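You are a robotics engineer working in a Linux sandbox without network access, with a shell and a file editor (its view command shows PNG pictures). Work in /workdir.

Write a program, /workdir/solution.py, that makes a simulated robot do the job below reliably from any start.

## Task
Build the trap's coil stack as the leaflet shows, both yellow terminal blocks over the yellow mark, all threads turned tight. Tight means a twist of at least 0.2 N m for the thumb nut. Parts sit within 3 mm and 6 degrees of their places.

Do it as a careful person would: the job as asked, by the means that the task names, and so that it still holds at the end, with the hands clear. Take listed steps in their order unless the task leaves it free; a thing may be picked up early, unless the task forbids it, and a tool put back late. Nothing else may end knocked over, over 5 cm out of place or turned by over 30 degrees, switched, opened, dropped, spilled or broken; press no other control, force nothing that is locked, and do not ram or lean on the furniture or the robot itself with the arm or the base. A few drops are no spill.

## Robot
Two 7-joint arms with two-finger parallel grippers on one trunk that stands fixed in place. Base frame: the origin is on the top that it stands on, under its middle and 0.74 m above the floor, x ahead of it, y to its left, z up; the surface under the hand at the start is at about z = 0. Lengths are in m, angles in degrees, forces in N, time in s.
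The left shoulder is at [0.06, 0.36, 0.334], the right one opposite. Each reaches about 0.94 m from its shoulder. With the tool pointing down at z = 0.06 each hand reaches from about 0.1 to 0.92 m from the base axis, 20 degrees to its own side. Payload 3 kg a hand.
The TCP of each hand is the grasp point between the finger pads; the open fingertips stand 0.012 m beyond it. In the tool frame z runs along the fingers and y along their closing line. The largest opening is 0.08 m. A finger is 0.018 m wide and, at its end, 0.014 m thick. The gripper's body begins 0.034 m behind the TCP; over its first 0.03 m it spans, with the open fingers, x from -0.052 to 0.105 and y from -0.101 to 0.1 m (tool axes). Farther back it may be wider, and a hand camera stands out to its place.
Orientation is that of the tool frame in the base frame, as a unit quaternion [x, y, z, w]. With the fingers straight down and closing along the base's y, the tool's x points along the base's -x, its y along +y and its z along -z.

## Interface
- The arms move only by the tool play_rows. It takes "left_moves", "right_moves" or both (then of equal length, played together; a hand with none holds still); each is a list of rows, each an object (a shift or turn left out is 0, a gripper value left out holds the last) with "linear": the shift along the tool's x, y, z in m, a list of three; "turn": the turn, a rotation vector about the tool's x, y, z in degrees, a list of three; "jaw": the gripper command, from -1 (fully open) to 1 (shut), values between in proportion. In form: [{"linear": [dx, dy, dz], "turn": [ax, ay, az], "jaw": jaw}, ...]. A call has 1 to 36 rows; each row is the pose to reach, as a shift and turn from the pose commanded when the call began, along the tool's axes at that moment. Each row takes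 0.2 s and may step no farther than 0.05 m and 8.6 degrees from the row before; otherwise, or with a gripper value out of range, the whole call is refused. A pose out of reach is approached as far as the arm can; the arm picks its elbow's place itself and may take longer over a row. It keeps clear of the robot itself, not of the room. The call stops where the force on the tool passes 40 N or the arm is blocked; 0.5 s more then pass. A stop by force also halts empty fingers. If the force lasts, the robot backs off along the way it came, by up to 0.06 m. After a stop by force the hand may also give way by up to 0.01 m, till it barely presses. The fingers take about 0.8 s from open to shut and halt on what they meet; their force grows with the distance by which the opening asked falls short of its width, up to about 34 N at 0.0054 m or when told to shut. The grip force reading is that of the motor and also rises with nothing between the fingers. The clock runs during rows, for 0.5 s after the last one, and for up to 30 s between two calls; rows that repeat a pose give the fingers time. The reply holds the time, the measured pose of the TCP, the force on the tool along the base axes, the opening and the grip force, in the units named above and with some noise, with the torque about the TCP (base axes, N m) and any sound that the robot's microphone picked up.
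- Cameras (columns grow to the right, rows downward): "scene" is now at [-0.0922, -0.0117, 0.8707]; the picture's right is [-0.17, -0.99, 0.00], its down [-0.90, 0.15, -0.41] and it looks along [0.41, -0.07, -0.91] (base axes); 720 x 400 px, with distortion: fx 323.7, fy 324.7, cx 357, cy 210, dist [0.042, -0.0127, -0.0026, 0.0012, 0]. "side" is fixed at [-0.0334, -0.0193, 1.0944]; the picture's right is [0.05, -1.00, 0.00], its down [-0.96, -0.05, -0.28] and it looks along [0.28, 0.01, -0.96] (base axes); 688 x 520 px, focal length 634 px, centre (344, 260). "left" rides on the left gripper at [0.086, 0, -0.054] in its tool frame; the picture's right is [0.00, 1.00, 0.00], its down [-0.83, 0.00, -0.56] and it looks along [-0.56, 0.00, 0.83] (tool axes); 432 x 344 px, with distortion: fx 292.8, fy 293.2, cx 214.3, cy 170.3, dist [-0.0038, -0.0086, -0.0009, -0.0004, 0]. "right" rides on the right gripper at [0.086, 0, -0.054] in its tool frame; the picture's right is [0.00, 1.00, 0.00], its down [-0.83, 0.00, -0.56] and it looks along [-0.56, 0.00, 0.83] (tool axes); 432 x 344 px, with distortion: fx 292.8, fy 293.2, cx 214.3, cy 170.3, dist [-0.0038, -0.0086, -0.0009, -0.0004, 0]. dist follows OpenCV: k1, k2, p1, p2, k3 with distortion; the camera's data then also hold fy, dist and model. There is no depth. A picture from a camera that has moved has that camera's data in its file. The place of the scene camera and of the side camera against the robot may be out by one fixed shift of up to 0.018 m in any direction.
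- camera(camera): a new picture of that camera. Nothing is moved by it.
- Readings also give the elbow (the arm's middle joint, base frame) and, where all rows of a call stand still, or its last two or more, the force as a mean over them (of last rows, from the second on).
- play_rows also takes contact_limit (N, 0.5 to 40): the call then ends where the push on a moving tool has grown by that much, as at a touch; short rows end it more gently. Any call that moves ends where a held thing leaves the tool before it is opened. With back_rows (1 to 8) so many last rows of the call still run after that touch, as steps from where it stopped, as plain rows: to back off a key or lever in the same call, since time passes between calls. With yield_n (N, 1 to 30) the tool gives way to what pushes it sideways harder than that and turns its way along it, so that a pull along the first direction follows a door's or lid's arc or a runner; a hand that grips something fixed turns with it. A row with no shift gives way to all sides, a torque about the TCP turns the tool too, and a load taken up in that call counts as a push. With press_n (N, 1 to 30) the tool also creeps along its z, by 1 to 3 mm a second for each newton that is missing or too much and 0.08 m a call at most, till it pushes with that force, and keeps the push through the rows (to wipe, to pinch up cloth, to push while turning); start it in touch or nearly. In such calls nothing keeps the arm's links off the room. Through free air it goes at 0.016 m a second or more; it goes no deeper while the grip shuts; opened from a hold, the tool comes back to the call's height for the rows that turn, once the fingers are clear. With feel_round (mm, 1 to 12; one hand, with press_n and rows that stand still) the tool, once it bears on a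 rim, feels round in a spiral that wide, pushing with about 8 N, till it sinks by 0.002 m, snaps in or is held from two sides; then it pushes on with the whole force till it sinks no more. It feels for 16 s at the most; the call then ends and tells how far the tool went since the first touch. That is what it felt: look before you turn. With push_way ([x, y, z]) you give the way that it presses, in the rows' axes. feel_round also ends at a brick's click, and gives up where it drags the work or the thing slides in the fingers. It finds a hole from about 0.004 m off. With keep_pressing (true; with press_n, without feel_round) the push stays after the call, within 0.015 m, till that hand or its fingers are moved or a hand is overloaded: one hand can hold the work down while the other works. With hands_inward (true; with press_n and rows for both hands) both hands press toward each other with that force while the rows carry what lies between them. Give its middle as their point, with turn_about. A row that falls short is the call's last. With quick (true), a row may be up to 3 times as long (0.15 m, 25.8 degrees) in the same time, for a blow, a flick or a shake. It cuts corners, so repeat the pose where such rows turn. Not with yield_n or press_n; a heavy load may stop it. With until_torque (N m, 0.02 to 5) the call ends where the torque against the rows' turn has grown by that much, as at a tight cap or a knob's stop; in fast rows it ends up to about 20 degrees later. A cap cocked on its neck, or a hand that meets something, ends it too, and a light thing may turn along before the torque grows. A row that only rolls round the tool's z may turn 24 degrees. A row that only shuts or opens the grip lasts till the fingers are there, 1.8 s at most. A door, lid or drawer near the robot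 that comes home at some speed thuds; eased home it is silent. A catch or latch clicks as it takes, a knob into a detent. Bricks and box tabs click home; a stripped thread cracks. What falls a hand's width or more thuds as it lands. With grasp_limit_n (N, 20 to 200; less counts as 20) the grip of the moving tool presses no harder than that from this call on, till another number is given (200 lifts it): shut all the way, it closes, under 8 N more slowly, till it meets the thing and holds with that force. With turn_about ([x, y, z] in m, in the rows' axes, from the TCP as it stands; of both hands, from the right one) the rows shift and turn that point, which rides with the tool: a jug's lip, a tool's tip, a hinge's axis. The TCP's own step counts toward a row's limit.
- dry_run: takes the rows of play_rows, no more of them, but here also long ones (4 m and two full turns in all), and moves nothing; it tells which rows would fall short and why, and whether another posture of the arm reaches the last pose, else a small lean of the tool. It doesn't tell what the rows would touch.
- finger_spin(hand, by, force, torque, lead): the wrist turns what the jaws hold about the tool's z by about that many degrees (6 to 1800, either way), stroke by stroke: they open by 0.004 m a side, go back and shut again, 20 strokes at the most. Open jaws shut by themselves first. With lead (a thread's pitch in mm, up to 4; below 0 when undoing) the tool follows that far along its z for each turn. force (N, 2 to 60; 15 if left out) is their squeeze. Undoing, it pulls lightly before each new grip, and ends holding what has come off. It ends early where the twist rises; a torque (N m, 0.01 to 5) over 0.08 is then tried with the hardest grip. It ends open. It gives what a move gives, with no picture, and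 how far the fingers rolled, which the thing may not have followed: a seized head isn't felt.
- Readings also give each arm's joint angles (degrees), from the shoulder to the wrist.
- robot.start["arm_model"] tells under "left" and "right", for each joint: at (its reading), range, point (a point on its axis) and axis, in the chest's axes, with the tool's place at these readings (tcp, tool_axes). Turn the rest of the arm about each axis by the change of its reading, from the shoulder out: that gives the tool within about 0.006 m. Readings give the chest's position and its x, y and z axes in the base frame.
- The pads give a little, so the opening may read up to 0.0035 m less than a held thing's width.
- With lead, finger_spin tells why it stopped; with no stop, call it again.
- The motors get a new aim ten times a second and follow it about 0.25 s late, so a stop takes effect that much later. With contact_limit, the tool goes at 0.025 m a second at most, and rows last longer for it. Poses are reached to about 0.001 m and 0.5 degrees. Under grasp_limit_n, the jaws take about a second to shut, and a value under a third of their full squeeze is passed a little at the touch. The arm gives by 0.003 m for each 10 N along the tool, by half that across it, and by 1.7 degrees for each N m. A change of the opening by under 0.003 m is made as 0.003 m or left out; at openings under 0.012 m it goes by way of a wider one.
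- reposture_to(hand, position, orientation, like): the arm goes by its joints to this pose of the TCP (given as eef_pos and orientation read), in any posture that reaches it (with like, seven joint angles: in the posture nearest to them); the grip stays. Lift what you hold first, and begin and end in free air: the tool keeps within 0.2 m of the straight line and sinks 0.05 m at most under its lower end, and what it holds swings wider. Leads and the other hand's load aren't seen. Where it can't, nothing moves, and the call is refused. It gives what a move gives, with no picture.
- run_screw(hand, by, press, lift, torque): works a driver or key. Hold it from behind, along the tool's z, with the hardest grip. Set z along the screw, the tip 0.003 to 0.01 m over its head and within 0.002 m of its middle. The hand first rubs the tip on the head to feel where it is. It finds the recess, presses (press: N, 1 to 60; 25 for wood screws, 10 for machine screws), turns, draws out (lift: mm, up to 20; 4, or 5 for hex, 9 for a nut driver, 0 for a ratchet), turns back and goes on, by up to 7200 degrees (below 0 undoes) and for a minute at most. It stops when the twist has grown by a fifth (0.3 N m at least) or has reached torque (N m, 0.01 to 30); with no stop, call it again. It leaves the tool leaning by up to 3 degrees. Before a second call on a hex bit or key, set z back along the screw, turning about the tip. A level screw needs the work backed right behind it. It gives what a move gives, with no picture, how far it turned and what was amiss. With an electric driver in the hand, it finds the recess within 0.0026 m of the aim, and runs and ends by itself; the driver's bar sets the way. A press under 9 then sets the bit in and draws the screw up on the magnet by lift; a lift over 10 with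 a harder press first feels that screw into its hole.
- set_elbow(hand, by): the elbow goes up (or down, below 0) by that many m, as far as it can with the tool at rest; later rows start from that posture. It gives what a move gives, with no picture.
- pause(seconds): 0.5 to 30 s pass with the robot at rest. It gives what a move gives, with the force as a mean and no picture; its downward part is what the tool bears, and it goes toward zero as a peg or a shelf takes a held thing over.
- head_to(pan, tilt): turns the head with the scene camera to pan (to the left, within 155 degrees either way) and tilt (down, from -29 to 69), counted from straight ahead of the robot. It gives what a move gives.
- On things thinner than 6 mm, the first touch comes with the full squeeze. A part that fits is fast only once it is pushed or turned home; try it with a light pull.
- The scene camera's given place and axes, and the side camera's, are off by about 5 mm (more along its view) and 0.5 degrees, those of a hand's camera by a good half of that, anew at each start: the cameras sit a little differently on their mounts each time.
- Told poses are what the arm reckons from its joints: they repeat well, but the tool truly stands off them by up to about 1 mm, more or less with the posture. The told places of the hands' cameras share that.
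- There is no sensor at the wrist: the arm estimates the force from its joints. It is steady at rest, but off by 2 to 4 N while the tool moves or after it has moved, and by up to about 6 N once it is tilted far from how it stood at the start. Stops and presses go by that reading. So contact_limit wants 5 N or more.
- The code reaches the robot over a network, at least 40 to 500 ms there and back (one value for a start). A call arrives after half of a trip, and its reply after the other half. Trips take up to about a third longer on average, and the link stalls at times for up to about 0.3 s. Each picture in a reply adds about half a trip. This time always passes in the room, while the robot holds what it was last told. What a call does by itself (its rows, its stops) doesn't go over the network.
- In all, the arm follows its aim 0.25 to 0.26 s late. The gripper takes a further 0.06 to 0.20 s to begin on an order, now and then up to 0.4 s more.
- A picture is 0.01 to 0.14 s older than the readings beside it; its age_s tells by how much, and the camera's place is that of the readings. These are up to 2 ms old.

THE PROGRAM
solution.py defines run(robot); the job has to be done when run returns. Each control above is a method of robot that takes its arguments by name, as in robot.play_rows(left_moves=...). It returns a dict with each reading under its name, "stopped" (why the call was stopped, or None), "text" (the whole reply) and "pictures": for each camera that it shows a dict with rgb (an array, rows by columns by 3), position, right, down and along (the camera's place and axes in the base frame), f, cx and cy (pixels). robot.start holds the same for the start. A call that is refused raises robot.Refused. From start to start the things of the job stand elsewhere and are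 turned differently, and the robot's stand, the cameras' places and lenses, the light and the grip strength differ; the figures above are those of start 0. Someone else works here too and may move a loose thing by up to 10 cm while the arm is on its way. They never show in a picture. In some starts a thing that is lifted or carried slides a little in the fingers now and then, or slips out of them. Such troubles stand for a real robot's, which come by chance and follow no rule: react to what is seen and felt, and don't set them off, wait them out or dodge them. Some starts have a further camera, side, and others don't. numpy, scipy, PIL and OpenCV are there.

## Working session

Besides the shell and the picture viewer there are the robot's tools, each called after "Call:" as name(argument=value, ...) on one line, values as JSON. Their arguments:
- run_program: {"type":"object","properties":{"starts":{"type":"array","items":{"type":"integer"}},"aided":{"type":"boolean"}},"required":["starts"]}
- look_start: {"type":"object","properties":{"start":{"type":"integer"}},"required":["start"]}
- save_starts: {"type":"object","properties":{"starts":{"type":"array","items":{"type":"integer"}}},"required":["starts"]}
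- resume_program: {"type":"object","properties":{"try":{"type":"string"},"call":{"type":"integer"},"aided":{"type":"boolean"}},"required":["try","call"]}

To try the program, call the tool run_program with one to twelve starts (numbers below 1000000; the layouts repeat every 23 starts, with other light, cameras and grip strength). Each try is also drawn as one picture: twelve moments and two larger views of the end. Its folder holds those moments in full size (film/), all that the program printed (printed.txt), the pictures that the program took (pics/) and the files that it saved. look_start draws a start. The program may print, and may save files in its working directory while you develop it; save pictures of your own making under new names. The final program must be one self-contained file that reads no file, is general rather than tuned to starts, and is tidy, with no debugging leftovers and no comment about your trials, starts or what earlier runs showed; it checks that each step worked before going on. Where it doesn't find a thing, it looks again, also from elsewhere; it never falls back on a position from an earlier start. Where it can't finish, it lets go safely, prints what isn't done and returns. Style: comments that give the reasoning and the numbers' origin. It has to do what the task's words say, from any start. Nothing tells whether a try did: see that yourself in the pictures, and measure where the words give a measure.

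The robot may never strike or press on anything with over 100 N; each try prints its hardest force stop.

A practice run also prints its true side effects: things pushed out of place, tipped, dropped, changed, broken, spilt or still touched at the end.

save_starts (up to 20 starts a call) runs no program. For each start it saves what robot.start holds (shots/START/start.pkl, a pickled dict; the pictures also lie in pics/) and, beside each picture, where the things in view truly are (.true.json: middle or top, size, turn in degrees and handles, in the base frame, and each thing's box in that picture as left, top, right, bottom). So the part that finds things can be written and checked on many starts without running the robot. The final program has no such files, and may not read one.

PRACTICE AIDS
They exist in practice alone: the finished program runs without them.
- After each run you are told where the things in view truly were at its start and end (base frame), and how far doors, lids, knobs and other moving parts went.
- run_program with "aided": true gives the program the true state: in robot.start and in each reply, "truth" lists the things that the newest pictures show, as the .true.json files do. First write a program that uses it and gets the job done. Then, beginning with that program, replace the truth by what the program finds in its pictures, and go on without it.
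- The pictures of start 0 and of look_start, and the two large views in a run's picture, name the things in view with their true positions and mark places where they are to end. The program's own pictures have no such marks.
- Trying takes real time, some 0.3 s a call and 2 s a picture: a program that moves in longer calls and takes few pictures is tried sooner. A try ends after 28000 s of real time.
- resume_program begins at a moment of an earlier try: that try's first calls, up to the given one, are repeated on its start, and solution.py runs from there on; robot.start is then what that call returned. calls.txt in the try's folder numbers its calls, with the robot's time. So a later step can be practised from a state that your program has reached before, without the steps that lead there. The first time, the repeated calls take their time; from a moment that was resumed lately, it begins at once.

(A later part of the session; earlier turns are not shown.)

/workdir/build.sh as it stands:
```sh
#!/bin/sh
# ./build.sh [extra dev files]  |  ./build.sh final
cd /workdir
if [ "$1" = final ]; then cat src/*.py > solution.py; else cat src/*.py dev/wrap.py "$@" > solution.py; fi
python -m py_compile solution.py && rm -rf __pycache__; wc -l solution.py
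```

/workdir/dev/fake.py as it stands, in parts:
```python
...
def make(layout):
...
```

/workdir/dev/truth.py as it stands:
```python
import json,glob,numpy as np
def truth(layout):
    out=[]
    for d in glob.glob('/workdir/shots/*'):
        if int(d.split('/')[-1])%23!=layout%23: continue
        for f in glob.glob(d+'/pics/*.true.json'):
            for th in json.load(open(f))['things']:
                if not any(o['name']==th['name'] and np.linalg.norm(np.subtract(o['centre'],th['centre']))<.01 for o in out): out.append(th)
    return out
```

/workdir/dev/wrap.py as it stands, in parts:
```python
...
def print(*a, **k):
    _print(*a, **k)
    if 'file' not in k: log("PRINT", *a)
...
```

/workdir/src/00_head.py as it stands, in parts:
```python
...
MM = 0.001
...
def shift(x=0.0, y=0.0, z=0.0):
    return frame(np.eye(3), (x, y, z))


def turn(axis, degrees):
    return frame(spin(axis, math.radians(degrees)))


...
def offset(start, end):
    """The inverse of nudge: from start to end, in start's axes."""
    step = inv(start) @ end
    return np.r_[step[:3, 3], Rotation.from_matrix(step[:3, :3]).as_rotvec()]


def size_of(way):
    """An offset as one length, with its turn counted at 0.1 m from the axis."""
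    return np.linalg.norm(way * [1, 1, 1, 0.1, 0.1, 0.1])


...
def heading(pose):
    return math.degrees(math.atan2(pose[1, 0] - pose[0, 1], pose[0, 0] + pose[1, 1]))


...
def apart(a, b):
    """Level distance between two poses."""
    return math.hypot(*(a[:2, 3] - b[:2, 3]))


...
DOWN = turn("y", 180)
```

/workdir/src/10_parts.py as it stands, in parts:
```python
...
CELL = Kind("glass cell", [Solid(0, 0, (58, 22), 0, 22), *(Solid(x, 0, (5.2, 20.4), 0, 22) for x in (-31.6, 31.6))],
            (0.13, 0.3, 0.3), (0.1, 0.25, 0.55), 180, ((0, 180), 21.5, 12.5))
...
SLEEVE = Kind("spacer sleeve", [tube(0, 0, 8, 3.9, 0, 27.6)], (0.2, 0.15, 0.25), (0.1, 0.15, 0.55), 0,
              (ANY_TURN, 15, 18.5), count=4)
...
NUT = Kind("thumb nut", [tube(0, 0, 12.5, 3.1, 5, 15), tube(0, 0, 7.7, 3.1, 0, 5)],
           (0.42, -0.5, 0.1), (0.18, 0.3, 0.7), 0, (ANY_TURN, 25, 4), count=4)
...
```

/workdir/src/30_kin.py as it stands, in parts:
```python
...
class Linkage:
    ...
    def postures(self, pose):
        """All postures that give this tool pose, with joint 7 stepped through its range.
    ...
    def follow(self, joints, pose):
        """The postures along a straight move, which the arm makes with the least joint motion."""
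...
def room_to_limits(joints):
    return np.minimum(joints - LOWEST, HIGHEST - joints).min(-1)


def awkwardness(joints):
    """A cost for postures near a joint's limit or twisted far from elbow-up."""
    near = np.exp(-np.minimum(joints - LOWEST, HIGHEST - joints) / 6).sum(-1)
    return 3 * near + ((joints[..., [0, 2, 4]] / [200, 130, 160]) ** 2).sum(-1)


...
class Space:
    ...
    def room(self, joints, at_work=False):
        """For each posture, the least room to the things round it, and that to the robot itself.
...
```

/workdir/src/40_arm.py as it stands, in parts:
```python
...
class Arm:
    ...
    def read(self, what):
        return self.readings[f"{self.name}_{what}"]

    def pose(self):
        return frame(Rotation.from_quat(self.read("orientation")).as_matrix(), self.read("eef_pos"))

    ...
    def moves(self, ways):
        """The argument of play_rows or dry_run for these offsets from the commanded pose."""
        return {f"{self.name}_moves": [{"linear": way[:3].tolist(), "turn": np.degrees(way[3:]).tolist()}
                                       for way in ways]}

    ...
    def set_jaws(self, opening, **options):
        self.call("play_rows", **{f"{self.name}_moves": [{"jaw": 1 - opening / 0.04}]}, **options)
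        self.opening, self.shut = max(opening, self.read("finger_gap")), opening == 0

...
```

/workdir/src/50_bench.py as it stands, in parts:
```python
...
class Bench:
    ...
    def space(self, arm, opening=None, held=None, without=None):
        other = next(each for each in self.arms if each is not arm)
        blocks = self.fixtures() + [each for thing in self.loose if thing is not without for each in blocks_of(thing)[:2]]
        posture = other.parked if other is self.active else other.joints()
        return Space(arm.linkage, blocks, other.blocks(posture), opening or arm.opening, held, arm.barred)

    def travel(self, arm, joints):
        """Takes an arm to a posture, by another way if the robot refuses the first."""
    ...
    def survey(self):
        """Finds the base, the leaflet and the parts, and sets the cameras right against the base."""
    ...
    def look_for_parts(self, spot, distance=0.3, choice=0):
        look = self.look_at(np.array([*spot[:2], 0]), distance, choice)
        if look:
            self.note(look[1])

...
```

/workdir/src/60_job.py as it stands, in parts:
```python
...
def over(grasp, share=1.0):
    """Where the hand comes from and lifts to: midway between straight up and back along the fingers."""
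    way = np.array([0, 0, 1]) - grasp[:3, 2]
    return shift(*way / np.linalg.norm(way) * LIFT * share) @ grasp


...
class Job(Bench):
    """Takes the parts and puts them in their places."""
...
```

```bash
cd /workdir; cat dev/wrap.py dev/fake.py dev/ed.py dev/lib.py dev/t_regr.py
```

```text
# ================================================================ development wrapper
import pickle as _pk, time as _tm, traceback as _tb
np.set_printoptions(precision=2, suppress=True, linewidth=200)
_LOG = open("log.txt", "w"); _S = dict(job=None, n=0, t0=_tm.time(), t=0.0)
def log(*a): print(f"[{_S['t']:6.1f}|{_tm.time()-_S['t0']:6.0f}]", *a, file=_LOG, flush=True)
def six(a, b): return (offset(a, b) * [1e3, 1e3, 1e3, 57.3, 57.3, 57.3]).round(2)
def state(job):
    return dict(dropped=job.dropped and job.dropped.name, base=job.base, leaflet=job.leaflet, head_error=job.head_error, active=job.active and job.active.name,
                loose=[(t.kind.name, t.pose, t.merit) for t in job.loose], built=[(t.kind.name, t.pose) for t in job.built],
                arms={a.name: dict(mount=a.mount, base=a.base, aim=a.aim, opening=a.opening, held=a.held and (a.held.kind.name, a.held.pose)) for a in job.arms})
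def _short(s): return s.replace('the force on the tool changed by as much as was asked', 'TOUCH').split('; the commanded')[0].replace('stopped in ', '').replace(' (left hand)', '').replace(' (right hand)', '')[:140]
class Proxy:
    def __init__(s, r): s._r = r; s.start = r.start; s.Refused = r.Refused
    def __getattr__(s, name):
        def call(**kw):
            try: r = getattr(s._r, name)(**kw)
            except s.Refused as e: log("REFUSED", name, e); raise
            _S['t'] = r.get('time_s', _S['t']); _S['n'] += 1
            if name == 'dry_run':
                _S['n'] -= 1
                if 'fall short' in r['text']: log('DRY', r['text'][:170])
            elif name == 'camera':
                pic = _S['pic'] = r['pictures'][kw['camera']]
                _pk.dump(dict(pic=pic, reply={**{k: v for k, v in _S['job'].arms[0].readings.items() if k != 'pictures'}, **{k: v for k, v in r.items() if k != 'pictures'}}, state=state(_S['job'])), open(f"v{_S['n']:03d}.pkl", 'wb'))
                log(f"#{_S['n']} camera", kw['camera'])
            else:
                h = kw.get('hand') or ('left' if 'left_moves' in kw else 'right')
                opts = {k: v for k, v in kw.items() if k not in ('hand', 'position', 'orientation', 'like', 'left_moves', 'right_moves')}
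                dq = f"dq={np.abs(np.array(r[h+'_joint angles'])-kw['like']).max():.1f} q={np.round(kw['like'])}" if 'like' in kw else ''
                log(f"#{_S['n']} {name[:6]} {h[0]} {opts or ''} p={np.round(np.array(r[h+'_eef_pos'])*1e3,1)} F={r[h+'_contact_force']} gap={r[h+'_finger_gap']*1e3:.1f}/{r[h+'_finger_force']} {dq} {r.get('fingers rolled','')} {_short(r['stopped'] or '')}", *[l for l in r['text'].split('\n') if 'sound' in l or 'heard' in l or 'felt' in l])
            return r
        return call
def _spy(owner, name, show):
    f = getattr(owner, name)
    def g(*a, **k):
        t = _tm.time(); r = f(*a, **k); s = show(r, *a, **k)
        if s is not None: log(f"  {name} ({_tm.time()-t:.1f}s)", s)
        return r
    setattr(owner, name, g)
_refine = refine
def refine(view, solids, pose, spread, leeway, axes=None):
    import sys; r = _refine(view, solids, pose, spread, leeway, axes); who = sys._getframe(1).f_code.co_name
    if who not in ('candidates','perched','check_grip','<genexpr>','<listcomp>'):
        ax = pose if axes is None else axes
        log(f"  refine {who}", six(ax, r[0] @ inv(pose) @ ax), f"share {r[1]:.2f}")
    return r
_spy(Bench, 'note', lambda r, *a: '; '.join(f"{t.kind.name.split()[0 if 'coil' in t.kind.name or 'clamp' in t.kind.name else -1]}{f'(s{slant(t.pose):.0f} z{t.lowest()*1e3:.0f})' if slant(t.pose) > 1 or abs(t.lowest()) > .001 else ''} {t.middle()[0,3]*1e3:.1f},{t.middle()[1,3]*1e3:.1f},{heading(t.footing()):.0f} m{t.merit:.2f}" for t in r))
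_spy(Bench, 'calibrate', lambda r, s, arm: f"{arm.name} mount {six(np.eye(4), arm.mount)} base {arm.base[:2,3]*1e3} {heading(arm.base):.2f}")
_spy(Job, 'choose_pick', lambda r, *a, **k: r and f"{r.arm.name} {r.thing.kind.name} at {r.thing.pose[:2,3]*1e3} tilt {r.tilt} cost {r.cost:.2f}")
import sys as _sys
_spy(Job, 'choose_entry', lambda r, *a: None if _sys._getframe(2).f_code.co_name == 'choose_pick' else r and f"cost {r.cost:.2f} turn {heading(r.place):.0f} drop {r.drop}" or 'NONE')
_spy(Space, 'route', lambda r, *a, **k: 'NONE' if r is None else f"{len(r)} postures" if len(r) > 2 else None)
_cg = Job.check_grip
def _cg2(self, arm, view):
    old = arm.held.pose.copy(); _cg(self, arm, view); t = arm.pose()
    sh = _refine(View(_S['pic'], arm.mount), arm.held.kind.solids, t @ arm.held.pose, spreads(0,0,0,0,0,0), 0.001, t)[1]
    log("  grip", arm.held.kind.name, six(np.eye(4), arm.held.pose @ inv(old)), f"share~{sh:.2f}")
Job.check_grip = _cg2
_print = print
def print(*a, **k):
    _print(*a, **k)
    if 'file' not in k: log("PRINT", *a)
_init = Bench.__init__
def _init2(self, robot): _init(self, robot); _S['job'] = self
Bench.__init__ = _init2
_run = run
def run(robot):
    try: _run(Proxy(robot))
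    except Exception: print(_tb.format_exc())
    print(f"end t={_S['t']:.0f} real={_tm.time()-_S['t0']:.0f}")
# offline planning test: a Job with true poses and a kinematic stand-in for the robot
exec(open('/workdir/dev/lib.py').read())
class Fake:
    class Refused(Exception): pass
    def __init__(s,layout): s.start=pickle.load(open(f'/workdir/shots/{layout}/start.pkl','rb'))
def true_base(layout):
    b=pickle.load(open('/workdir/dev/bases.pkl','rb'))[layout%23]
    xs=min((.35,.30),key=lambda x:abs(x-b[0,3])); ys=.135 if layout%23==12 else round(b[1,3]/.05)*.05
    return level(xs,ys,0,-135 if layout%23==12 else -90)
def make(layout):
    j=Job(Fake(layout)); T=truth(layout); K={k.name:k for k in KINDS}
    lf=[t for t in T if t['name']=='leaflet'][0]
    def setq(a,q): a.readings[a.name+'_joint angles']=list(q)
    j.setq=setq; j.moves=[]
    def swing(a):
        def f(q): j.moves.append(np.abs(q-a.joints()).max()); setq(a,q); return True
        return f
    for a in j.arms: a.swing=swing(a)
    for a in j.arms: a.parked=FOLDED.copy(); setq(a,FOLDED)
    j.leaflet=level(*lf['centre'][:2],0,lf['yaw'])@shift(y=-.0965); j.base=true_base(layout)
    for a in j.arms: a.base=j.base
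    j.loose=[Thing(K[t['name']],level(*t['centre'][:2],0,t['yaw'] if K[t['name']].period else 0)) for t in T if t['name'] in K]
    return j
if __name__=='__main__':
  for layout in map(int,sys.argv[1:]):
    t0=time.time(); j=make(layout); out=[]
    for a in j.arms:
        o=j.viewpoints(a,j.base[:3,3]+[0,0,.03],.28); out.append(f'views {len(o)}')
    for kind,place in STEPS:
        things=[t for t in j.loose if t.kind is kind]
        if not things: out.append('?'); j.built.append(Thing(kind,place)); continue
        try:
            p=j.choose_pick(things,place); relay=''
            if p is None: p=j.choose_pick(things,None); relay='RELAY'
            if p is None: out.append(kind.name+' NONE'); j.loose.remove(things[0]); j.built.append(Thing(kind,place)); continue
            a=p.arm; a.opening=kind.opening; j.travel(a,p.joints); j.loose.remove(p.thing); a.held=p.held; e=None
            if not relay: e=j.choose_entry(a,p.held,place); j.travel(a,e.joints)
            a.held=None
            out.append(f"{kind.name.split()[0 if 'coil' in kind.name else -1][:3]}:{a.name[0]}{p.tilt or ''}{'s%.0f'%(1e3*np.linalg.norm(p.held.pose[:3,3])) if p.tilt==55 else ''}/{p.cost:.1f}"+(f"/{e.cost:.1f}"+(f"/d{e.drop*1e3:.0f}" if e.drop else '') if e else relay))
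        except Trouble as tr: out.append(f'{kind.name} TROUBLE {tr}'); a.held=None; j.setq(a,a.parked)
        j.built.append(Thing(kind,place))
    print(layout,f'{time.time()-t0:.0f}s',len(j.moves),' '.join(out),flush=True)
def sub(f,a,b,n=1):
    s=open(f).read(); assert s.count(a)>=1,(f,a); open(f,'w').write(s.replace(a,b) if n==0 else s.replace(a,b,n))
def between(f,a,b,new):
    s=open(f).read(); i=s.index(a); j=s.index(b,i) if b else len(s); open(f,'w').write(s[:i]+new+s[j:])
H,P,V,K,A,B,J=['/workdir/src/'+n+'.py' for n in('00_head','10_parts','20_vision','30_kin','40_arm','50_bench','60_job')]; W='/workdir/dev/wrap.py'
import glob,pickle,sys,time,json,os
sys.path.insert(0,'/workdir/dev')
for f in sorted(glob.glob('/workdir/src/*.py')): exec(compile(open(f).read(),f,'exec'))
from mont import mont
from truth import truth
np.set_printoptions(precision=3,suppress=True,linewidth=170)
def load(f,mount=np.eye(4)):
    d=pickle.load(open(f,'rb')); v=View(d['pic'],mount); r=d['reply']; v.reply=r; v.name=f
    h=min(('left','right'),key=lambda h:np.linalg.norm(r[h+'_eef_pos']-v.told[:3,3])); v.hand=h
    v.tool=frame(Rotation.from_quat(r[h+'_orientation']).as_matrix(),r[h+'_eef_pos']); v.gap=r[h+'_finger_gap']
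    for s in (1,-1):
        v.cover(apply(v.tool,np.array([(x,s*(v.gap/2+y),z) for x in(-.0105,.0105) for y,z in((0,.012),(.014,.012),(0,-.034),(.028,-.034))])))
    return v
def draw(v,items,s=2,gain=1.3):
    im=np.clip(cv2.resize(v.image[:,:,::-1],None,fx=s,fy=s,interpolation=cv2.INTER_CUBIC)*gain,0,255)
    im=(im*(.6+.4*cv2.resize(v.open,None,fx=s,fy=s))[...,None]).astype(np.uint8)
    for solids,pose,*txt in items:
        M=inv(v.pose)@pose; P,at,n,ok=v.edges_near(M,solids,1.5); uv=v.pixels(apply(M,P)); ok=ok&(np.linalg.norm(uv-at,axis=1)<1)
        for u,o in zip(uv,ok): cv2.circle(im,tuple(((u*s+(s-1)/2)*8).astype(int)),8,(0,255,0) if o else (0,0,255),-1,cv2.LINE_AA,3)
        if txt: cv2.putText(im,txt[0],tuple((v.project(pose[:3,3])*s).astype(int)),0,.45,(0,255,255),1)
    return im
KN={k.name:k for k in KINDS}
def loadv(run,n):
    d=pickle.load(open(f'/workdir/runs/{run}/v{n:03d}.pkl','rb')); r=d['reply']; st=d['state']; v0=View(d['pic'])
    h=min(('left','right'),key=lambda h:np.linalg.norm(r[h+'_eef_pos']-v0.told[:3,3]))
    if v0.size[0]!=432: v0.pose[:3,3]+=st['head_error']; v0.st=st; return v0
    v=load(f'/workdir/runs/{run}/v{n:03d}.pkl',st['arms'][h]['mount']); v.st=st; v.arm=st['arms'][h]; return v
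def revive(v):
    "A Job in the state that a logged picture was taken in"
    class R:
        class Refused(Exception): pass
        start=None
    r=R(); lay=pickle.load(open('/workdir/shots/0/start.pkl','rb')); r.start=lay
    j=Job(r); st=v.st; j.arms[0].readings.update(getattr(v,'reply',{}))
    j.base,j.leaflet,j.head_error=st['base'],st['leaflet'],st['head_error']
    j.dropped=KN.get(st.get('dropped'))
    j.built=[Thing(KN[k],p) for k,p in st['built']]; j.loose=[]
    for k,p,m in st['loose']:
        t=Thing(KN[k],p); t.merit=m; j.loose.append(t)
    for a in j.arms:
        s=st['arms'][a.name]; a.mount,a.base,a.aim,a.opening=s['mount'],s['base'],s['aim'],s['opening']
        a.held=s['held'] and Thing(KN[s['held'][0]],s['held'][1])
        if st['active']==a.name: j.active=a
    return j
from lib import *
import re
# replays every logged note() and reports what is missed or is false, against the layout's truth
bad=[]; merits=collections.defaultdict(list); t0=time.time()
for d in sorted(sum((glob.glob(f'/workdir/runs/{r}*') for r in sys.argv[1:]),[])):
    if not os.path.isdir(d): continue
    run=os.path.basename(d); lay=int(run.split('start')[1])%23; L=open(d+'/log.txt').read().split('\n'); T=[(t['name'],np.array(t['centre'])) for t in truth(lay)]
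    cnt=collections.Counter(); done=[]
    for a,b in zip(L,L[1:]):
        m=re.search(r'#(\d+) camera (\w+)',a)
        if not(m and 'note' in b): continue
        n=int(m[1]); v=loadv(run,n); j=revive(v)
        if any(np.abs(v.pose-p).max()<.003 for p in done): continue
        done.append(v.pose.copy())
        old=list(j.loose); seen=j.note(v)
        for t in seen:
            ok=any(k==t.kind.name and np.hypot(*(p[:2]-t.middle()[:2,3]))<.015 for k,p in T)
            if ok: merits[t.kind.name,'near' if v.pose[2,3]<.22 else 'far'].append(t.merit)
            else: print(run,n,'extra',t.kind.name,'L'*t.lying(),t.middle()[:2,3],round(t.merit,2))
        for t in old:
            if v.shows(apply(t.pose,t.kind.corners)).all() and np.linalg.norm(v.pose[:2,3]-t.pose[:2,3])<v.pose[2,3]*1.0 and not any(s.kind is t.kind and apart(s.middle(),t.middle())<.02 for s in seen) and any(k==t.kind.name and np.hypot(*(p[:2]-t.middle()[:2,3]))<.015 for k,p in T):
                print(run,n,'MISSED',t.kind.name,t.pose[:2,3],'camz',round(v.pose[2,3],2))
for k,m in sorted(merits.items()): print(k,len(m),np.percentile(m,[0,10,50,100]).round(2))
print(time.time()-t0)
```

```bash
cd /workdir; grep -n "PRINT\|choose_pick\|REFUSED\|DRY" runs/013_start3/log.txt | head -40; cat runs/013_start3/printed.txt | tail -5; echo; cat dev/x_margin.py; cat dev/x_probe.py; cat dev/t_hard.py
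```

```text
21:[  43.8|    59]   choose_pick (0.3s) right red coil at [218.13 209.17] tilt 0 cost 1.71
35:[  66.2|    89] PRINT Trying again: the red coil cannot go on as it is held.
37:[  68.0|    92]   choose_pick (0.4s) right red coil at [240. 200.] tilt 0 cost 1.82
44:[  80.4|   110]   choose_pick (0.4s) right red coil at [240. 200.] tilt 0 cost 1.65
66:[ 105.9|   150]   choose_pick (0.1s) right cell cradle at [426.46 121.31] tilt 0 cost 1.87
76:[ 121.5|   170] PRINT Trying again: the cell cradle slipped out of the fingers.
81:[ 124.7|   178]   choose_pick (0.2s) right cell cradle at [427.13 122.74] tilt 0 cost 1.39
93:[ 141.2|   198] PRINT Trying again: the cell cradle slipped out of the fingers.
120:[ 180.4|   258]   choose_pick (0.1s) left cell cradle at [338.28  15.71] tilt 0 cost 1.94
125:[ 187.2|   265] PRINT Trying again: the cell cradle is not where it was.
130:[ 192.3|   272]   choose_pick (0.1s) left cell cradle at [337.68  15.62] tilt 0 cost 1.78
134:[ 196.9|   278] PRINT Trying again: the cell cradle is not where it was.
139:[ 202.3|   287]   choose_pick (0.1s) left cell cradle at [338.1   15.74] tilt 0 cost 1.78
146:[ 213.2|   298] PRINT Trying again: the fingers met something over the cell cradle.
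148:[ 215.3|   300]   choose_pick (0.0s) right cell cradle at [337.96  15.87] tilt 0 cost 3.32
155:[ 226.3|   312] PRINT Trying again: the cell cradle is not where it was.
160:[ 231.7|   319]   choose_pick (0.0s) right cell cradle at [335.98  15.85] tilt 0 cost 2.62
167:[ 242.0|   330] PRINT Trying again: the fingers met something over the cell cradle.
169:[ 244.1|   333]   choose_pick (0.1s) right cell cradle at [340.17  16.88] tilt -15 cost 2.26
173:[ 246.4|   337] PRINT Trying again: the cell cradle is not where it was.
178:[ 251.7|   344]   choose_pick (0.1s) right cell cradle at [336.28  16.13] tilt -15 cost 2.01
182:[ 255.9|   349] PRINT Trying again: the cell cradle is not where it was.
187:[ 260.5|   357]   choose_pick (0.1s) right cell cradle at [337.85  16.41] tilt -15 cost 1.98
191:[ 266.2|   363] PRINT Trying again: the cell cradle is not where it was.
196:[ 271.0|   371]   choose_pick (0.1s) right cell cradle at [337.91  15.93] tilt -15 cost 1.96
200:[ 276.1|   377] PRINT Trying again: the cell cradle is not where it was.
205:[ 280.9|   385]   choose_pick (0.1s) right cell cradle at [337.89  16.04] tilt -15 cost 1.96
209:[ 286.1|   391] PRINT Trying again: the cell cradle is not where it was.
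211:[ 289.0|   393] PRINT Giving up: the cell cradle could not be put on.
213:[ 293.7|   397] PRINT Not put on: cell cradle, glass cell, spacer sleeve, spacer sleeve, spacer sleeve, spacer sleeve, blue coil, clamp plate, thumb nut, thumb nut, thumb nut, thumb nut.
214:[ 293.7|   397] PRINT end t=294 real=397
Trying again: the cell cradle is not where it was.
Trying again: the cell cradle is not where it was.
Giving up: the cell cradle could not be put on.
Not put on: cell cradle, glass cell, spacer sleeve, spacer sleeve, spacer sleeve, spacer sleeve, blue coil, clamp plate, thumb nut, thumb nut, thumb nut, thumb nut.
end t=294 real=397

def parts(link,q,opening=.05):
    B=np.vstack([BALLS,finger_balls(opening)]); M=link.balls(q[None],B)[0]; out={}
    for name,bl,lo in (('foot',POST[:1],1),('plate',POST[1:2],1),('bar',POST[2:3],1),('oped',pedestal(-link.side),1),('own',pedestal(link.side),3)):
        d=distances(M,bl)-B[:,4]; d[B[:,0]<lo]=9; out[name]=(round(float(d.min()),3),int(d.argmin()))
    P=np.linalg.norm(M[B[:,0]>=4,None]-M[None,B[:,0]<=2],axis=2)-B[B[:,0]>=4,4,None]-B[B[:,0]<=2,4]
    out['self']=(round(float(P.min()),3),int(np.flatnonzero(B[:,0]>=4)[P.min(1).argmin()]))
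    return out

SEL=[('left', [36.1, 40.0, 53.2, 123.1, -50.0, 42.2, 2.3], 'bar', 0.011, 13), ('left', [70.1, 9.7, 7.3, 149.3, 33.0, 25.8, 55.8], 'bar', 0.013, 13), ('right', [30.8, 35.0, 52.2, 128.9, -47.4, 38.0, -8.0], 'bar', 0.013, 13), ('left', [38.6, 13.5, 34.5, 149.6, -22.1, 20.6, -131.9], 'bar', 0.014, 13), ('right', [32.7, 13.2, 40.2, 150.7, -24.3, 20.9, -157.9], 'bar', 0.016, 13), ('right', [26.7, 13.1, 46.8, 152.5, -27.9, 20.7, -137.9], 'bar', 0.018, 13), ('right', [24.9, -2.9, 53.5, 164.0, -5.1, 47.2, -7.8], 'bar', 0.02, 13), ('left', [56.5, 14.0, 28.6, 155.4, 140.8, -28.5, -189.8], 'bar', 0.02, 14), ('left', [21.9, 17.9, 51.3, 148.6, -36.0, 24.1, -133.7], 'bar', 0.022, 13), ('right', [35.7, 6.2, 34.9, 155.3, -10.4, 19.9, -99.7], 'bar', 0.025, 13), ('right', [34.3, 8.4, 37.1, 156.2, -16.8, 17.8, -94.9], 'bar', 0.026, 13), ('left', [16.0, 32.0, 59.3, 139.5, -52.9, 34.9, -106.6], 'bar', 0.027, 13), ('right', [70.9, 22.9, 10.5, 130.3, 25.4, 23.1, 90.3], 'bar', 0.028, 11), ('left', [40.6, 0.5, 36.1, 166.1, -1.2, 13.6, -72.2], 'bar', 0.029, 13), ('right', [20.6, -9.1, 56.7, 167.8, 5.5, 47.3, -11.9], 'bar', 0.031, 13), ('left', [48.8, 21.6, 25.5, 134.9, -20.5, 26.9, -43.9], 'bar', 0.037, 13), ('right', [59.0, 26.3, 20.2, 125.1, -17.1, 31.2, -10.0], 'bar', 0.039, 12), ('right', [22.5, -35.4, 91.9, 162.6, -131.6, -9.1, 25.5], 'foot', 0.02, 33), ('right', [69.2, 40.6, 6.2, 96.3, 16.2, 42.1, 86.8], 'oped', 0.011, 24), ('left', [47.2, 62.3, 45.7, 75.8, -46.4, 60.9, -80.3], 'oped', 0.014, 13), ('left', [55.6, 73.3, 39.1, 54.0, -11.5, 47.9, 113.6], 'oped', 0.015, 13), ('right', [47.6, 62.1, 44.8, 72.4, -44.4, 62.9, -38.3], 'oped', 0.019, 13), ('right', [67.9, 50.3, 9.3, 82.0, 32.2, 37.8, 94.0], 'oped', 0.02, 13), ('left', [60.2, 68.8, 28.3, 50.4, -12.8, 68.8, 77.6], 'oped',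 0.021, 13), ('right', [56.6, 61.8, 27.0, 73.2, -30.5, 22.1, -180.0], 'oped', 0.023, 13), ('right', [52.9, 35.5, 23.6, 110.9, 27.6, 37.9, 70.1], 'oped', 0.023, 24), ('right', [64.0, 60.1, 14.9, 61.2, -14.9, 60.4, -137.0], 'oped', 0.027, 13), ('left', [61.1, 46.6, 17.7, 88.1, -17.3, 48.0, -62.8], 'oped', 0.032, 13), ('right', [65.1, 46.1, 11.3, 87.3, -11.1, 47.6, -134.5], 'oped', 0.033, 13), ('left', [67.4, 29.2, 9.0, 118.6, 20.4, 30.1, 87.6], 'oped', 0.034, 24), ('left', [60.9, 47.4, 17.2, 87.0, -17.0, 48.2, -95.7], 'oped', 0.035, 13), ('left', [66.5, 36.5, 12.2, 105.6, -11.5, 39.1, -94.6], 'oped', 0.04, 32), ('left', [-25.5, 18.7, 70.8, 162.1, 155.5, -27.6, -130.3], 'own', 0.006, 24), ('left', [-27.3, 15.6, 54.8, 158.9, 155.5, -29.6, -153.7], 'own', 0.011, 24), ('left', [-55.3, 7.7, 38.1, 162.5, 159.9, -27.4, -177.7], 'own', 0.013, 24), ('left', [6.4, 4.4, 5.3, 164.6, -147.2, -22.7, -154.9], 'own', 0.016, 32), ('right', [-10.8, 12.4, 39.2, 161.5, 152.0, -26.2, -169.2], 'own', 0.023, 24), ('right', [-8.1, 10.0, 30.0, 163.5, 153.0, -24.2, -176.6], 'own', 0.027, 24), ('right', [34.1, 9.9, 24.6, 162.8, 150.0, -24.2, -182.1], 'own', 0.029, 32), ('left', [30.3, 7.0, 28.6, 162.2, 155.0, -26.8, -187.1], 'own', 0.033, 27), ('left', [-37.2, 7.0, -12.3, 160.8, -154.0, -26.2, -164.2], 'own', 0.034, 32), ('right', [15.5, 10.5, 29.7, 161.6, 151.7, -25.6, -179.3], 'own', 0.04, 32), ('left', [44.9, 10.1, -8.9, 159.5, -147.7, -24.1, -163.2], 'own', 0.041, 32), ('right', [39.8, 7.3, 26.9, 152.2, 10.1, 49.7, 13.9], 'plate', 0.025, 22), ('right', [45.5, 2.6, 22.2, 154.4, 13.1, 51.8, 12.2], 'plate', 0.028, 22), ('right', [42.8, 4.3, 24.7, 155.7, 21.5, 47.2, 18.3], 'plate', 0.03, 22), ('left', [43.2, 6.6, 25.2, 152.6, 19.3, 47.9, 19.5], 'plate', 0.032, 21), ('right', [88.9, -0.9, 42.1, 163.4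, -54.7, 36.3, -29.8], 'plate', 0.037, 33), ('right', [9.3, 4.4, 61.4, 163.5, -15.2, 14.9, -95.6], 'plate', 0.039, 23), ('left', [25.4, -1.5, 41.8, 163.0, -10.4, 32.1, -16.4], 'plate', 0.04, 27), ('right', [-9.3, 9.4, 73.8, 163.6, -33.8, 16.4, -83.0], 'plate', 0.043, 23), ('left', [128.2, 35.5, -87.9, 168.1, -149.1, -10.8, 57.7], 'self', 0.003, 16), ('left', [-32.1, 42.5, 84.7, 163.7, -77.7, 43.5, -158.0], 'self', 0.009, 12), ('right', [-35.5, 46.1, 84.2, 162.8, -79.3, 46.8, -179.3], 'self', 0.013, 12), ('left', [-34.1, 40.6, 90.3, 164.6, -62.2, 55.8, 28.2], 'self', 0.016, 12), ('right', [-27.3, 35.1, 92.8, 167.6, -48.2, 62.5, 27.4], 'self', 0.017, 12), ('left', [-72.1, 36.9, 96.1, 165.8, -45.6, 65.7, 27.8], 'self', 0.031, 12)]
def _run(robot):
    job=Job(robot); job.park(); v=job.head_view(); job.leaflet=find_leaflet(v); job.base=sightings(v,[BASE])[0].pose
    k={-15:0,-5:1,5:2,15:3}[min((-15,-5,5,15),key=lambda y:abs(y-job.base[1,3]*100))]
    for a in job.arms: a.set_jaws(.05)
    for name,q,what,d,ball in sorted(SEL[k::4]):
        arm=[a for a in job.arms if a.name==name][0]; q=np.array(q)
        try:
            if job.active not in (None,arm): job.travel(job.active,PARKED)
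            sp=job.space(arm)
            if sp.clearance(q[None])[0]<0: continue
            rng=np.random.default_rng(0); c=q+rng.normal(0,7,(300,7)); c=c[room_to_limits(c)>4]
            c=c[np.argsort(-sp.clearance(c))[:25]]; q0=max(c,key=lambda x:min(v[0] for v in parts(arm.linkage,x).values()))
            job.travel(arm,q0); path=np.linspace(q0,q,7); last=None
            for p in path[1:]:
                if not arm.swing(p): break
                last=p
            near=lambda x:min(parts(arm.linkage,x).items(),key=lambda y:y[1])
            if last is path[-1] or (last is not None and np.allclose(last,q)): print('OK  ',what,d,ball,near(arm.joints()))
            else:
                print('REF ',what,d,ball,'ok',near(arm.joints()),'refused',near(p))
                way=offset(arm.aim,arm.linkage.tool(q)); rows=[dict(linear=(way[:3]*i/4).tolist(),turn=np.degrees(way[3:]*i/4).tolist()) for i in range(1,5)]
                print('    dry',robot._r.dry_run(**{name+'_moves':rows})['text'][:330].replace('\n',' '))
                try: arm.slide(arm.linkage.tool(q)); print('    slid',near(arm.joints()))
                except Trouble as t: print('    short',six(arm.linkage.tool(q),arm.pose()),near(arm.joints()))
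            job.travel(arm,q0)
        except Trouble as t: print('TROUBLE',what,d,t)
def _run(robot):
    job=Job(robot); job.find_base(job.head_view()); job.park(); v=job.head_view(); job.leaflet=find_leaflet(v); job.find_base(v)
    job.loose=[Thing(CLAMP,shift(9,9,0))]
    rng=np.random.default_rng(int(abs(robot.start['left_eef_pos'][0])*1e4)); out=[]
    def pose(c,phi,r,z,head,tilt):  # head 0: the camera looks away from c (camera between hand and c)
        return level(c[0]+r*math.cos(math.radians(phi)),c[1]+r*math.sin(math.radians(phi)),z,phi+head)@DOWN@turn('y',tilt)
    for a in job.arms: a.set_jaws(.04)
    t0=_tm.time()
    for g in range(200):
        if _tm.time()-t0>600: break
        arm=job.arms[(g//8)%2]; side=arm.linkage.side; what=('other','other','own','own','other','own','post','other')[g%8]
        c={'other':(.06,-.36*side),'own':(.06,.36*side),'post':(0,0)}[what]
        phi={'other':side*rng.uniform(-30,100),'own':rng.uniform(-110,110),'post':side*rng.uniform(-50,110)}[what]
        tilt=rng.choice([0,0,15,35,50,-20]); head=rng.uniform(-180,180) if tilt==0 else rng.uniform(-45,45)+(0 if tilt>0 else 180)
        p0=pose(c,phi,.27,.17,head,tilt)
        try:
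            f=job.space(arm).reach(p0,p0,arm.joints())
            if not f or f[0]>5: continue
            job.travel(arm,f[1])
        except Trouble as t: continue
        for k in range(14):
            ph=phi+rng.uniform(-12,12); z=rng.choice([.013,.02,.05,.085]); h=head+rng.uniform(-25,25); t=tilt+rng.uniform(-8,8)*(tilt!=0)
            poses=[pose(c,ph,.25,z,h,t),pose(c,ph,.06,z,h,t)]
            rows=[dict(linear=w[:3].tolist(),turn=np.degrees(w[3:]).tolist()) for w in (offset(arm.aim,p) for p in poses)]
            try: r=robot._r.dry_run(**{arm.name+'_moves':rows})
            except robot.Refused as e: log('refused',e); continue
            out.append(dict(side=side,what=what,q=arm.joints(),other=job.arms[(side+1)//2].joints(),aim=arm.aim,poses=poses,par=(ph,z,h,t),text=r['text'],keys={k:v for k,v in r.items() if k not in('text','pictures')} if len(out)<3 else None))
        _pk.dump(out,open('probe.pkl','wb'))
    print(len(out),'probes')
exec(open('/workdir/dev/fake.py').read().split("if __name__")[0])
def parts(sp,joints):
    balls=sp.hand; link,radius=balls[:,0],balls[:,4]; m=sp.linkage.balls(joints,balls)
    def room(f,b):
        d=distances(m[:,link>=f],b)-radius[link>=f]; return d.min(1),np.flatnonzero(link>=f)[d.argmin(1)]
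    h=(m[...,2]-radius-np.where(link<6,.06,0))[:,:len(BALLS)]
    o,i=link>=4,link<=2
    pr=(np.linalg.norm(m[:,o,None]-m[:,None,i],axis=3)-radius[o,None]-radius[i]).min((1,2))
    return dict(things=room(1,sp.blocks),table=(h.min(1),h.argmin(1)),pairs=(pr,pr*0),own=room(3,sp.own),other=room(2,sp.other))
for L,name,xy in [(1,'thumb nut',(172,-343)),(11,'thumb nut',(167,-369)),(3,'glass cell',(68,222)),(16,'blue coil',(196,-464)),(17,'spacer sleeve',(182,441))]:
    j=make(L); t=min(j.loose,key=lambda t:np.linalg.norm(t.pose[:2,3]*1e3-xy))
    if name=='thumb nut': j.loose=[x for x in j.loose if x.kind is NUT]
    print(L,name)
    for a in j.arms:
      sp=j.space(a,t.kind.opening,without=t)
      for tilt in (0,15,-15,-22,22,30,-30,45,-45,55):
        best=None
        for g,h in grasps(t,tilt):
            o=a.linkage.postures(g); o=o[room_to_limits(o)>3]
            if not len(o): continue
            P=parts(sp,o); s=np.min([P[k][0] for k in('pairs','own','other')],0); th=np.minimum(P['things'][0],P['table'][0]); sc=np.minimum(s,th*5)
            k=sc.argmax()
            if best is None or sc[k]>best[0]: best=(sc[k],round(heading(g@DOWN)),{n:(round(v[0][k]*1e3),int(v[1][k])) for n,v in P.items()},o[k].round())
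        if best and best[0]>-.003: print('  ',a.name,tilt,f'{best[0]*1e3:.0f}',*best[1:])
```

```bash
cd /workdir; cat dev/t_probe4.py dev/t_probe5.py; ls runs/015_start1; cat dev/truth.py; python - <<'E'
import sys; sys.path.insert(0,'dev')
from truth import truth
for l in (1,3,5,11,12,18):
    print(l,[(t['name'][:6],[round(c*1000) for c in t['centre'][:2]],round(t.get('yaw',0))) for t in truth(l)])
E
```

```text
from lib import *
S=[s for s in pickle.load(open('probe_s.pkl','rb')) if s['what']!='post']
balls=np.vstack([BALLS,finger_balls(.04)]); keep=balls[:,0]>=3; bl=balls[keep]
M=np.array([Linkage(s['side']).balls(s['qe'][None],bl)[0] for s in S])
ps=np.array([s['side']*(1 if s['what']=='own' else -1) for s in S]); own=np.array([s['what']=='own' for s in S]); arm=np.array([s['why']=='the other arm' for s in S])
M[...,1]*=ps[:,None]; n=np.arange(len(S))
def dist(p): return np.array([distances(M,[b])-bl[:,4] for b in [block(shift(p[0],p[1],0),(0,0,p[3]),p[2]),block(shift(.06,.36,.15),(0,0,.15),p[4])]]).min(0).astype(float)
d0=dist([.06,.36,.1,.15,.09]); hand=bl[d0.argmin(1),0]==6; wr=d0[:,bl[:,0]<6].min(1)-d0.min(1)>.025
# scatter: ball surface radius against height, and against direction
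k=d0.argmin(1); x,y,z=(M[n,k]-[.06,.36,0]).T; rr=np.hypot(x,y)-bl[k,4]; ph=np.degrees(np.arctan2(y,x))
im=np.full((520,1500,3),255,np.uint8); ks=sorted(set(k[hand&wr])); cols=cv2.applyColorMap(np.linspace(0,255,len(ks)).astype(np.uint8)[None],cv2.COLORMAP_TURBO)[0]
for i in np.flatnonzero(hand&wr):
    c=tuple(int(v) for v in cols[ks.index(k[i])])
    cv2.circle(im,(int((rr[i]-.05)*5000),int(500-z[i]*2200)),2,c,-1); cv2.circle(im,(int(900+ph[i]*3),int(500-(rr[i]-.05)*5000)),2,c,-1)
for j,kk in enumerate(ks): cv2.putText(im,str((bl[kk,1:]*1e3).round().tolist()),(1290,20+16*j),0,.4,tuple(int(v) for v in cols[j]),1)
for r in range(60,141,10): cv2.putText(im,str(r),(int((r-50)*5)-8,515),0,.35,(0,0,0),1); cv2.putText(im,str(r),(520,int(500-(r-50)*5)+3),0,.35,(0,0,0),1)
for zz in range(0,221,20): cv2.putText(im,str(zz),(0,int(500-zz*2.2)+3),0,.35,(0,0,0),1)
for a in range(-120,121,30): cv2.putText(im,str(a),(900+a*3-8,515),0,.35,(0,0,0),1)
cv2.imwrite('/tmp/m.png',im)
from lib import *
S=[s for s in pickle.load(open('probe_s.pkl','rb')) if s['what']!='post']
balls=np.vstack([BALLS,finger_balls(.04)]); 
M=np.array([Linkage(s['side']).balls(s['qe'][None],balls)[0] for s in S])
ps=np.array([s['side']*(1 if s['what']=='own' else -1) for s in S]); own=np.array([s['what']=='own' for s in S]); arm=np.array([s['why']=='the other arm' for s in S])
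M0=M.copy(); M[...,1]*=ps[:,None]; n=np.arange(len(S)); link=balls[:,0]; rad=balls[:,4]
front=np.array([abs(s['par'][0])<80 for s in S]); tilt=np.array([s['par'][3] for s in S])
pairs=np.linalg.norm(M0[:,link>=4,None]-M0[:,None,link<=2],axis=3)-rad[link>=4,None]-rad[link<=2]; pairs=pairs.min((1,2))
def cyl(cx,cy,R,top): 
    return np.hypot(np.maximum(np.hypot(M[...,0]-cx,M[...,1]-cy)-R,0),np.maximum(M[...,2]-top,0))+np.minimum(np.hypot(M[...,0]-cx,M[...,1]-cy)-R,0)-rad
def parts(p):
    return np.array([cyl(*p[:4])[:,link>=3].min(1),cyl(.06,.36,p[4],.3)[:,link>=3].min(1),pairs-p[5]])
r=least_squares(lambda p:parts(p).min(0)[front]*1e3,[.065,.354,.098,.15,.085,.02],loss='cauchy',f_scale=3,x_scale=.01); p=r.x; print(p*1e3)
d=parts(p); k=d.argmin(0); hb=cyl(*p[:4])[:,link>=3].argmin(1)+np.flatnonzero(link>=3)[0]
pc=lambda m:(m.sum(),(np.percentile(d.min(0)[m],[2,10,25,50,75,90,98])*1e3).round()) if m.sum() else 0
for i,nm in enumerate(('foot','column','pairs')): print(nm,'own',pc((k==i)&front&own),'other',pc((k==i)&front&~own))
for b in sorted(set(hb)):
    m=(k==0)&front&(hb==b)
    if m.sum()>12: print((balls[b]*[1,1e3,1e3,1e3,1e3]).round(),pc(m))
for lo,hi in((-30,-1),(-1,1),(1,25),(25,45),(45,53),(53,60)): print('tilt',lo,hi,pc((k==0)&front&(tilt>lo)&(tilt<hi)))
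calls.txt
film
film.png
log.txt
pics
printed.txt
probe.pkl
solution.py
v001.pkl
v008.pkl
import json,glob,numpy as np
def truth(layout):
    out=[]
    for d in glob.glob('/workdir/shots/*'):
        if int(d.split('/')[-1])%23!=layout%23: continue
        for f in glob.glob(d+'/pics/*.true.json'):
            for th in json.load(open(f))['things']:
                if not any(o['name']==th['name'] and np.linalg.norm(np.subtract(o['centre'],th['centre']))<.01 for o in out): out.append(th)
    return out
1 [('red co', [378, 259], -27), ('blue c', [502, -258], 85), ('cell c', [151, 54], -107), ('glass ', [490, 412], -120), ('clamp ', [170, -167], 20), ('spacer', [507, 170], -79), ('spacer', [275, 322], 120), ('spacer', [298, 389], -172), ('spacer', [359, 486], -129), ('thumb ', [299, -74], 156), ('thumb ', [342, -307], 14), ('thumb ', [172, -343], 174), ('thumb ', [384, -378], -140), ('leafle', [644, 46], -94), ('ruler', [700, 500], -86), ('tape m', [690, -480], -70)]
3 [('red co', [220, 214], 135), ('blue c', [373, -353], -23), ('cell c', [430, 123], 98), ('glass ', [68, 222], 153), ('clamp ', [209, -295], 72), ('spacer', [341, 275], 153), ('spacer', [288, 77], -115), ('spacer', [147, -70], 102), ('spacer', [213, 78], -124), ('thumb ', [493, -406], 37), ('thumb ', [202, -511], 61), ('thumb ', [266, -457], -122), ('thumb ', [432, -233], 157), ('leafle', [610, -107], -88), ('ruler', [650, 350], -86)]
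5 [('red co', [137, 26], 108), ('blue c', [538, -402], -103), ('cell c', [465, 184], -178), ('glass ', [235, 217], 160), ('clamp ', [438, -234], 120), ('spacer', [334, 215], 97), ('spacer', [320, 303], 124), ('spacer', [164, 297], -178), ('spacer', [553, 357], 55), ('thumb ', [127, -127], 95), ('thumb ', [223, -92], -128), ('thumb ', [240, -502], 4), ('thumb ', [328, -370], -134), ('leafle', [658, -4], -88), ('ruler', [700, 400], -86)]
11 [('red co', [75, 186], 141), ('blue c', [342, -374], -41), ('cell c', [409, 226], -57), ('glass ', [287, 380], -144), ('clamp ', [162, 23], 2), ('spacer', [457, 6], -43), ('spacer', [301, 128], 58), ('spacer', [320, 83], 87), ('spacer', [256, 105], -148), ('thumb ', [178, -134], -33), ('thumb ', [167, -369], 101), ('thumb ', [327, -208], 152), ('leafle', [624, -22], -94), ('ruler', [700, 400], -86), ('thumb ', [218, -528], 38)]
12 [('red co', [468, 365], -57), ('blue c', [210, -167], -106), ('cell c', [652, 249], 65), ('glass ', [550, 649], 65), ('clamp ', [-107, -97], 121), ('spacer', [504, 128], -57), ('spacer', [510, 522], -20), ('spacer', [591, 401], 24), ('spacer', [690, 395], -77), ('thumb ', [420, 35], -76), ('thumb ', [128, -102], -93), ('thumb ', [8, 163], 44), ('thumb ', [179, 232], -93), ('leafle', [493, -156], -136)]
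18 [('red co', [382, 58], -12), ('blue c', [556, -498], -103), ('cell c', [508, 229], 3), ('glass ', [106, 229], 120), ('clamp ', [235, -323], -58), ('spacer', [391, 228], 155), ('spacer', [179, 26], -159), ('spacer', [258, 173], -89), ('spacer', [487, -13], -66), ('thumb ', [480, -383], -144), ('thumb ', [349, -476], 65), ('thumb ', [393, -383], 1), ('leafle', [660, -132], -91), ('ruler', [700, 300], -86), ('tape m', [690, -680], -70)]
```

```bash
cd /workdir; cat > dev/x_probe2.py <<'E'
HARD={11:(NUT,.167,-.369,0),1:(NUT,.172,-.343,0),3:(CELL,.068,.222,153),18:(CELL,.106,.229,120),5:(SLEEVE,.164,.297,0)}
def _grasp(thing,turn_,tilt,short,tips):
    lean=math.radians(abs(tilt))
    return thing.pose@turn('z',turn_)@shift(short*MM,0,tips*MM)@shift(z=0.0085*math.cos(lean)+0.009*math.sin(lean))@DOWN@turn('y',tilt)@shift(z=-0.0035)
def _run(robot):
    job=Job(robot); job.survey()
    near=lambda h:min([apart(t.pose,shift(h[1],h[2])) for t in job.loose if t.kind is h[0]]+[9])
    fit_=sorted(HARD.items(),key=lambda e:abs(job.leaflet[1,3]*1e3-{11:-15,1:53,3:-110,18:-130,5:-7}[e[0]])+abs(job.leaflet[0,3]*1e3-{11:528,1:548,3:514,18:564,5:562}[e[0]]))
    L,(kind,x,y,yaw)=fit_[0]; print('layout',L)
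    job.look_for_parts([x,y],.27)
    thing=min((t for t in job.loose if t.kind is kind),key=lambda t:apart(t.pose,shift(x,y))); print(thing.pose[:2,3],heading(thing.pose))
    job.loose=[thing]
    for arm in job.arms:
        arm.set_jaws(kind.opening); sp=job.space(arm,kind.opening,without=thing); cands=[]
        for tilt,short,tips in [(-27,0,12.5),(-15,0,12.5),(0,0,12.5),(45,0,4),(55,0,4),(55,4,2.5),(55,8,2.5),(60,0,7.5),(60,4,7.5),(63,3.5,11)]+([(t,s,12.5) for t in (-27,45,55,62) for s in (-20,-10,10,20)] if kind is CELL else []):
            row=[]
            for ht in kind.hand_turns:
                g=_grasp(thing,ht,tilt,short,tips); o=arm.linkage.postures(g); o=o[room_to_limits(o)>3]
                if not len(o): continue
                th,it=sp.room(o,True); sc=np.minimum(it,.02)-awkwardness(o)*.001+np.minimum(th+.012,0)*3; k=sc.argmax()
                if it[k]>-.012 and th[k]>-.015: row.append((sc[k],tilt,short,tips,round(heading(g@DOWN)),it[k],th[k],g,o[k]))
            cands+=sorted(row,key=lambda c:-c[0])[:3]
        at=None
        for sc,tilt,short,tips,hd,it,th,g,q in sorted(cands,key=lambda c:(c[4],c[1])):
            try:
                if at is None or size_of(offset(at,over(g)))>.035:
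                    up=arm.linkage.follow(q,over(g,1.3))[-1]
                    if room_to_limits(up)<2: continue
                    job.travel(arm,up); at=over(g)
                r=robot._r.dry_run(**arm.moves(offset(arm.aim,p) for p in (over(g,.5),g)))['text']
                print(arm.name[0],tilt,short,tips,'hd',hd,f'itself {it*1e3:.0f} things {th*1e3:.0f}','OK' if 'fall short' not in r else r[:110].replace('\n',' '))
            except Trouble as t: print(arm.name[0],tilt,short,hd,'T',t); at=None
E
./build.sh dev/x_probe2.py; python - <<'E'
exec(open('/workdir/dev/fake.py').read().split("if __name__")[0])
for l in (11,1,3,18,5): print(l, make(l).leaflet[:2,3])
E
```

```text
1778 solution.py
11 [ 0.528 -0.015]
1 [0.548 0.053]
3 [ 0.514 -0.11 ]
18 [ 0.564 -0.13 ]
5 [ 0.562 -0.007]
```

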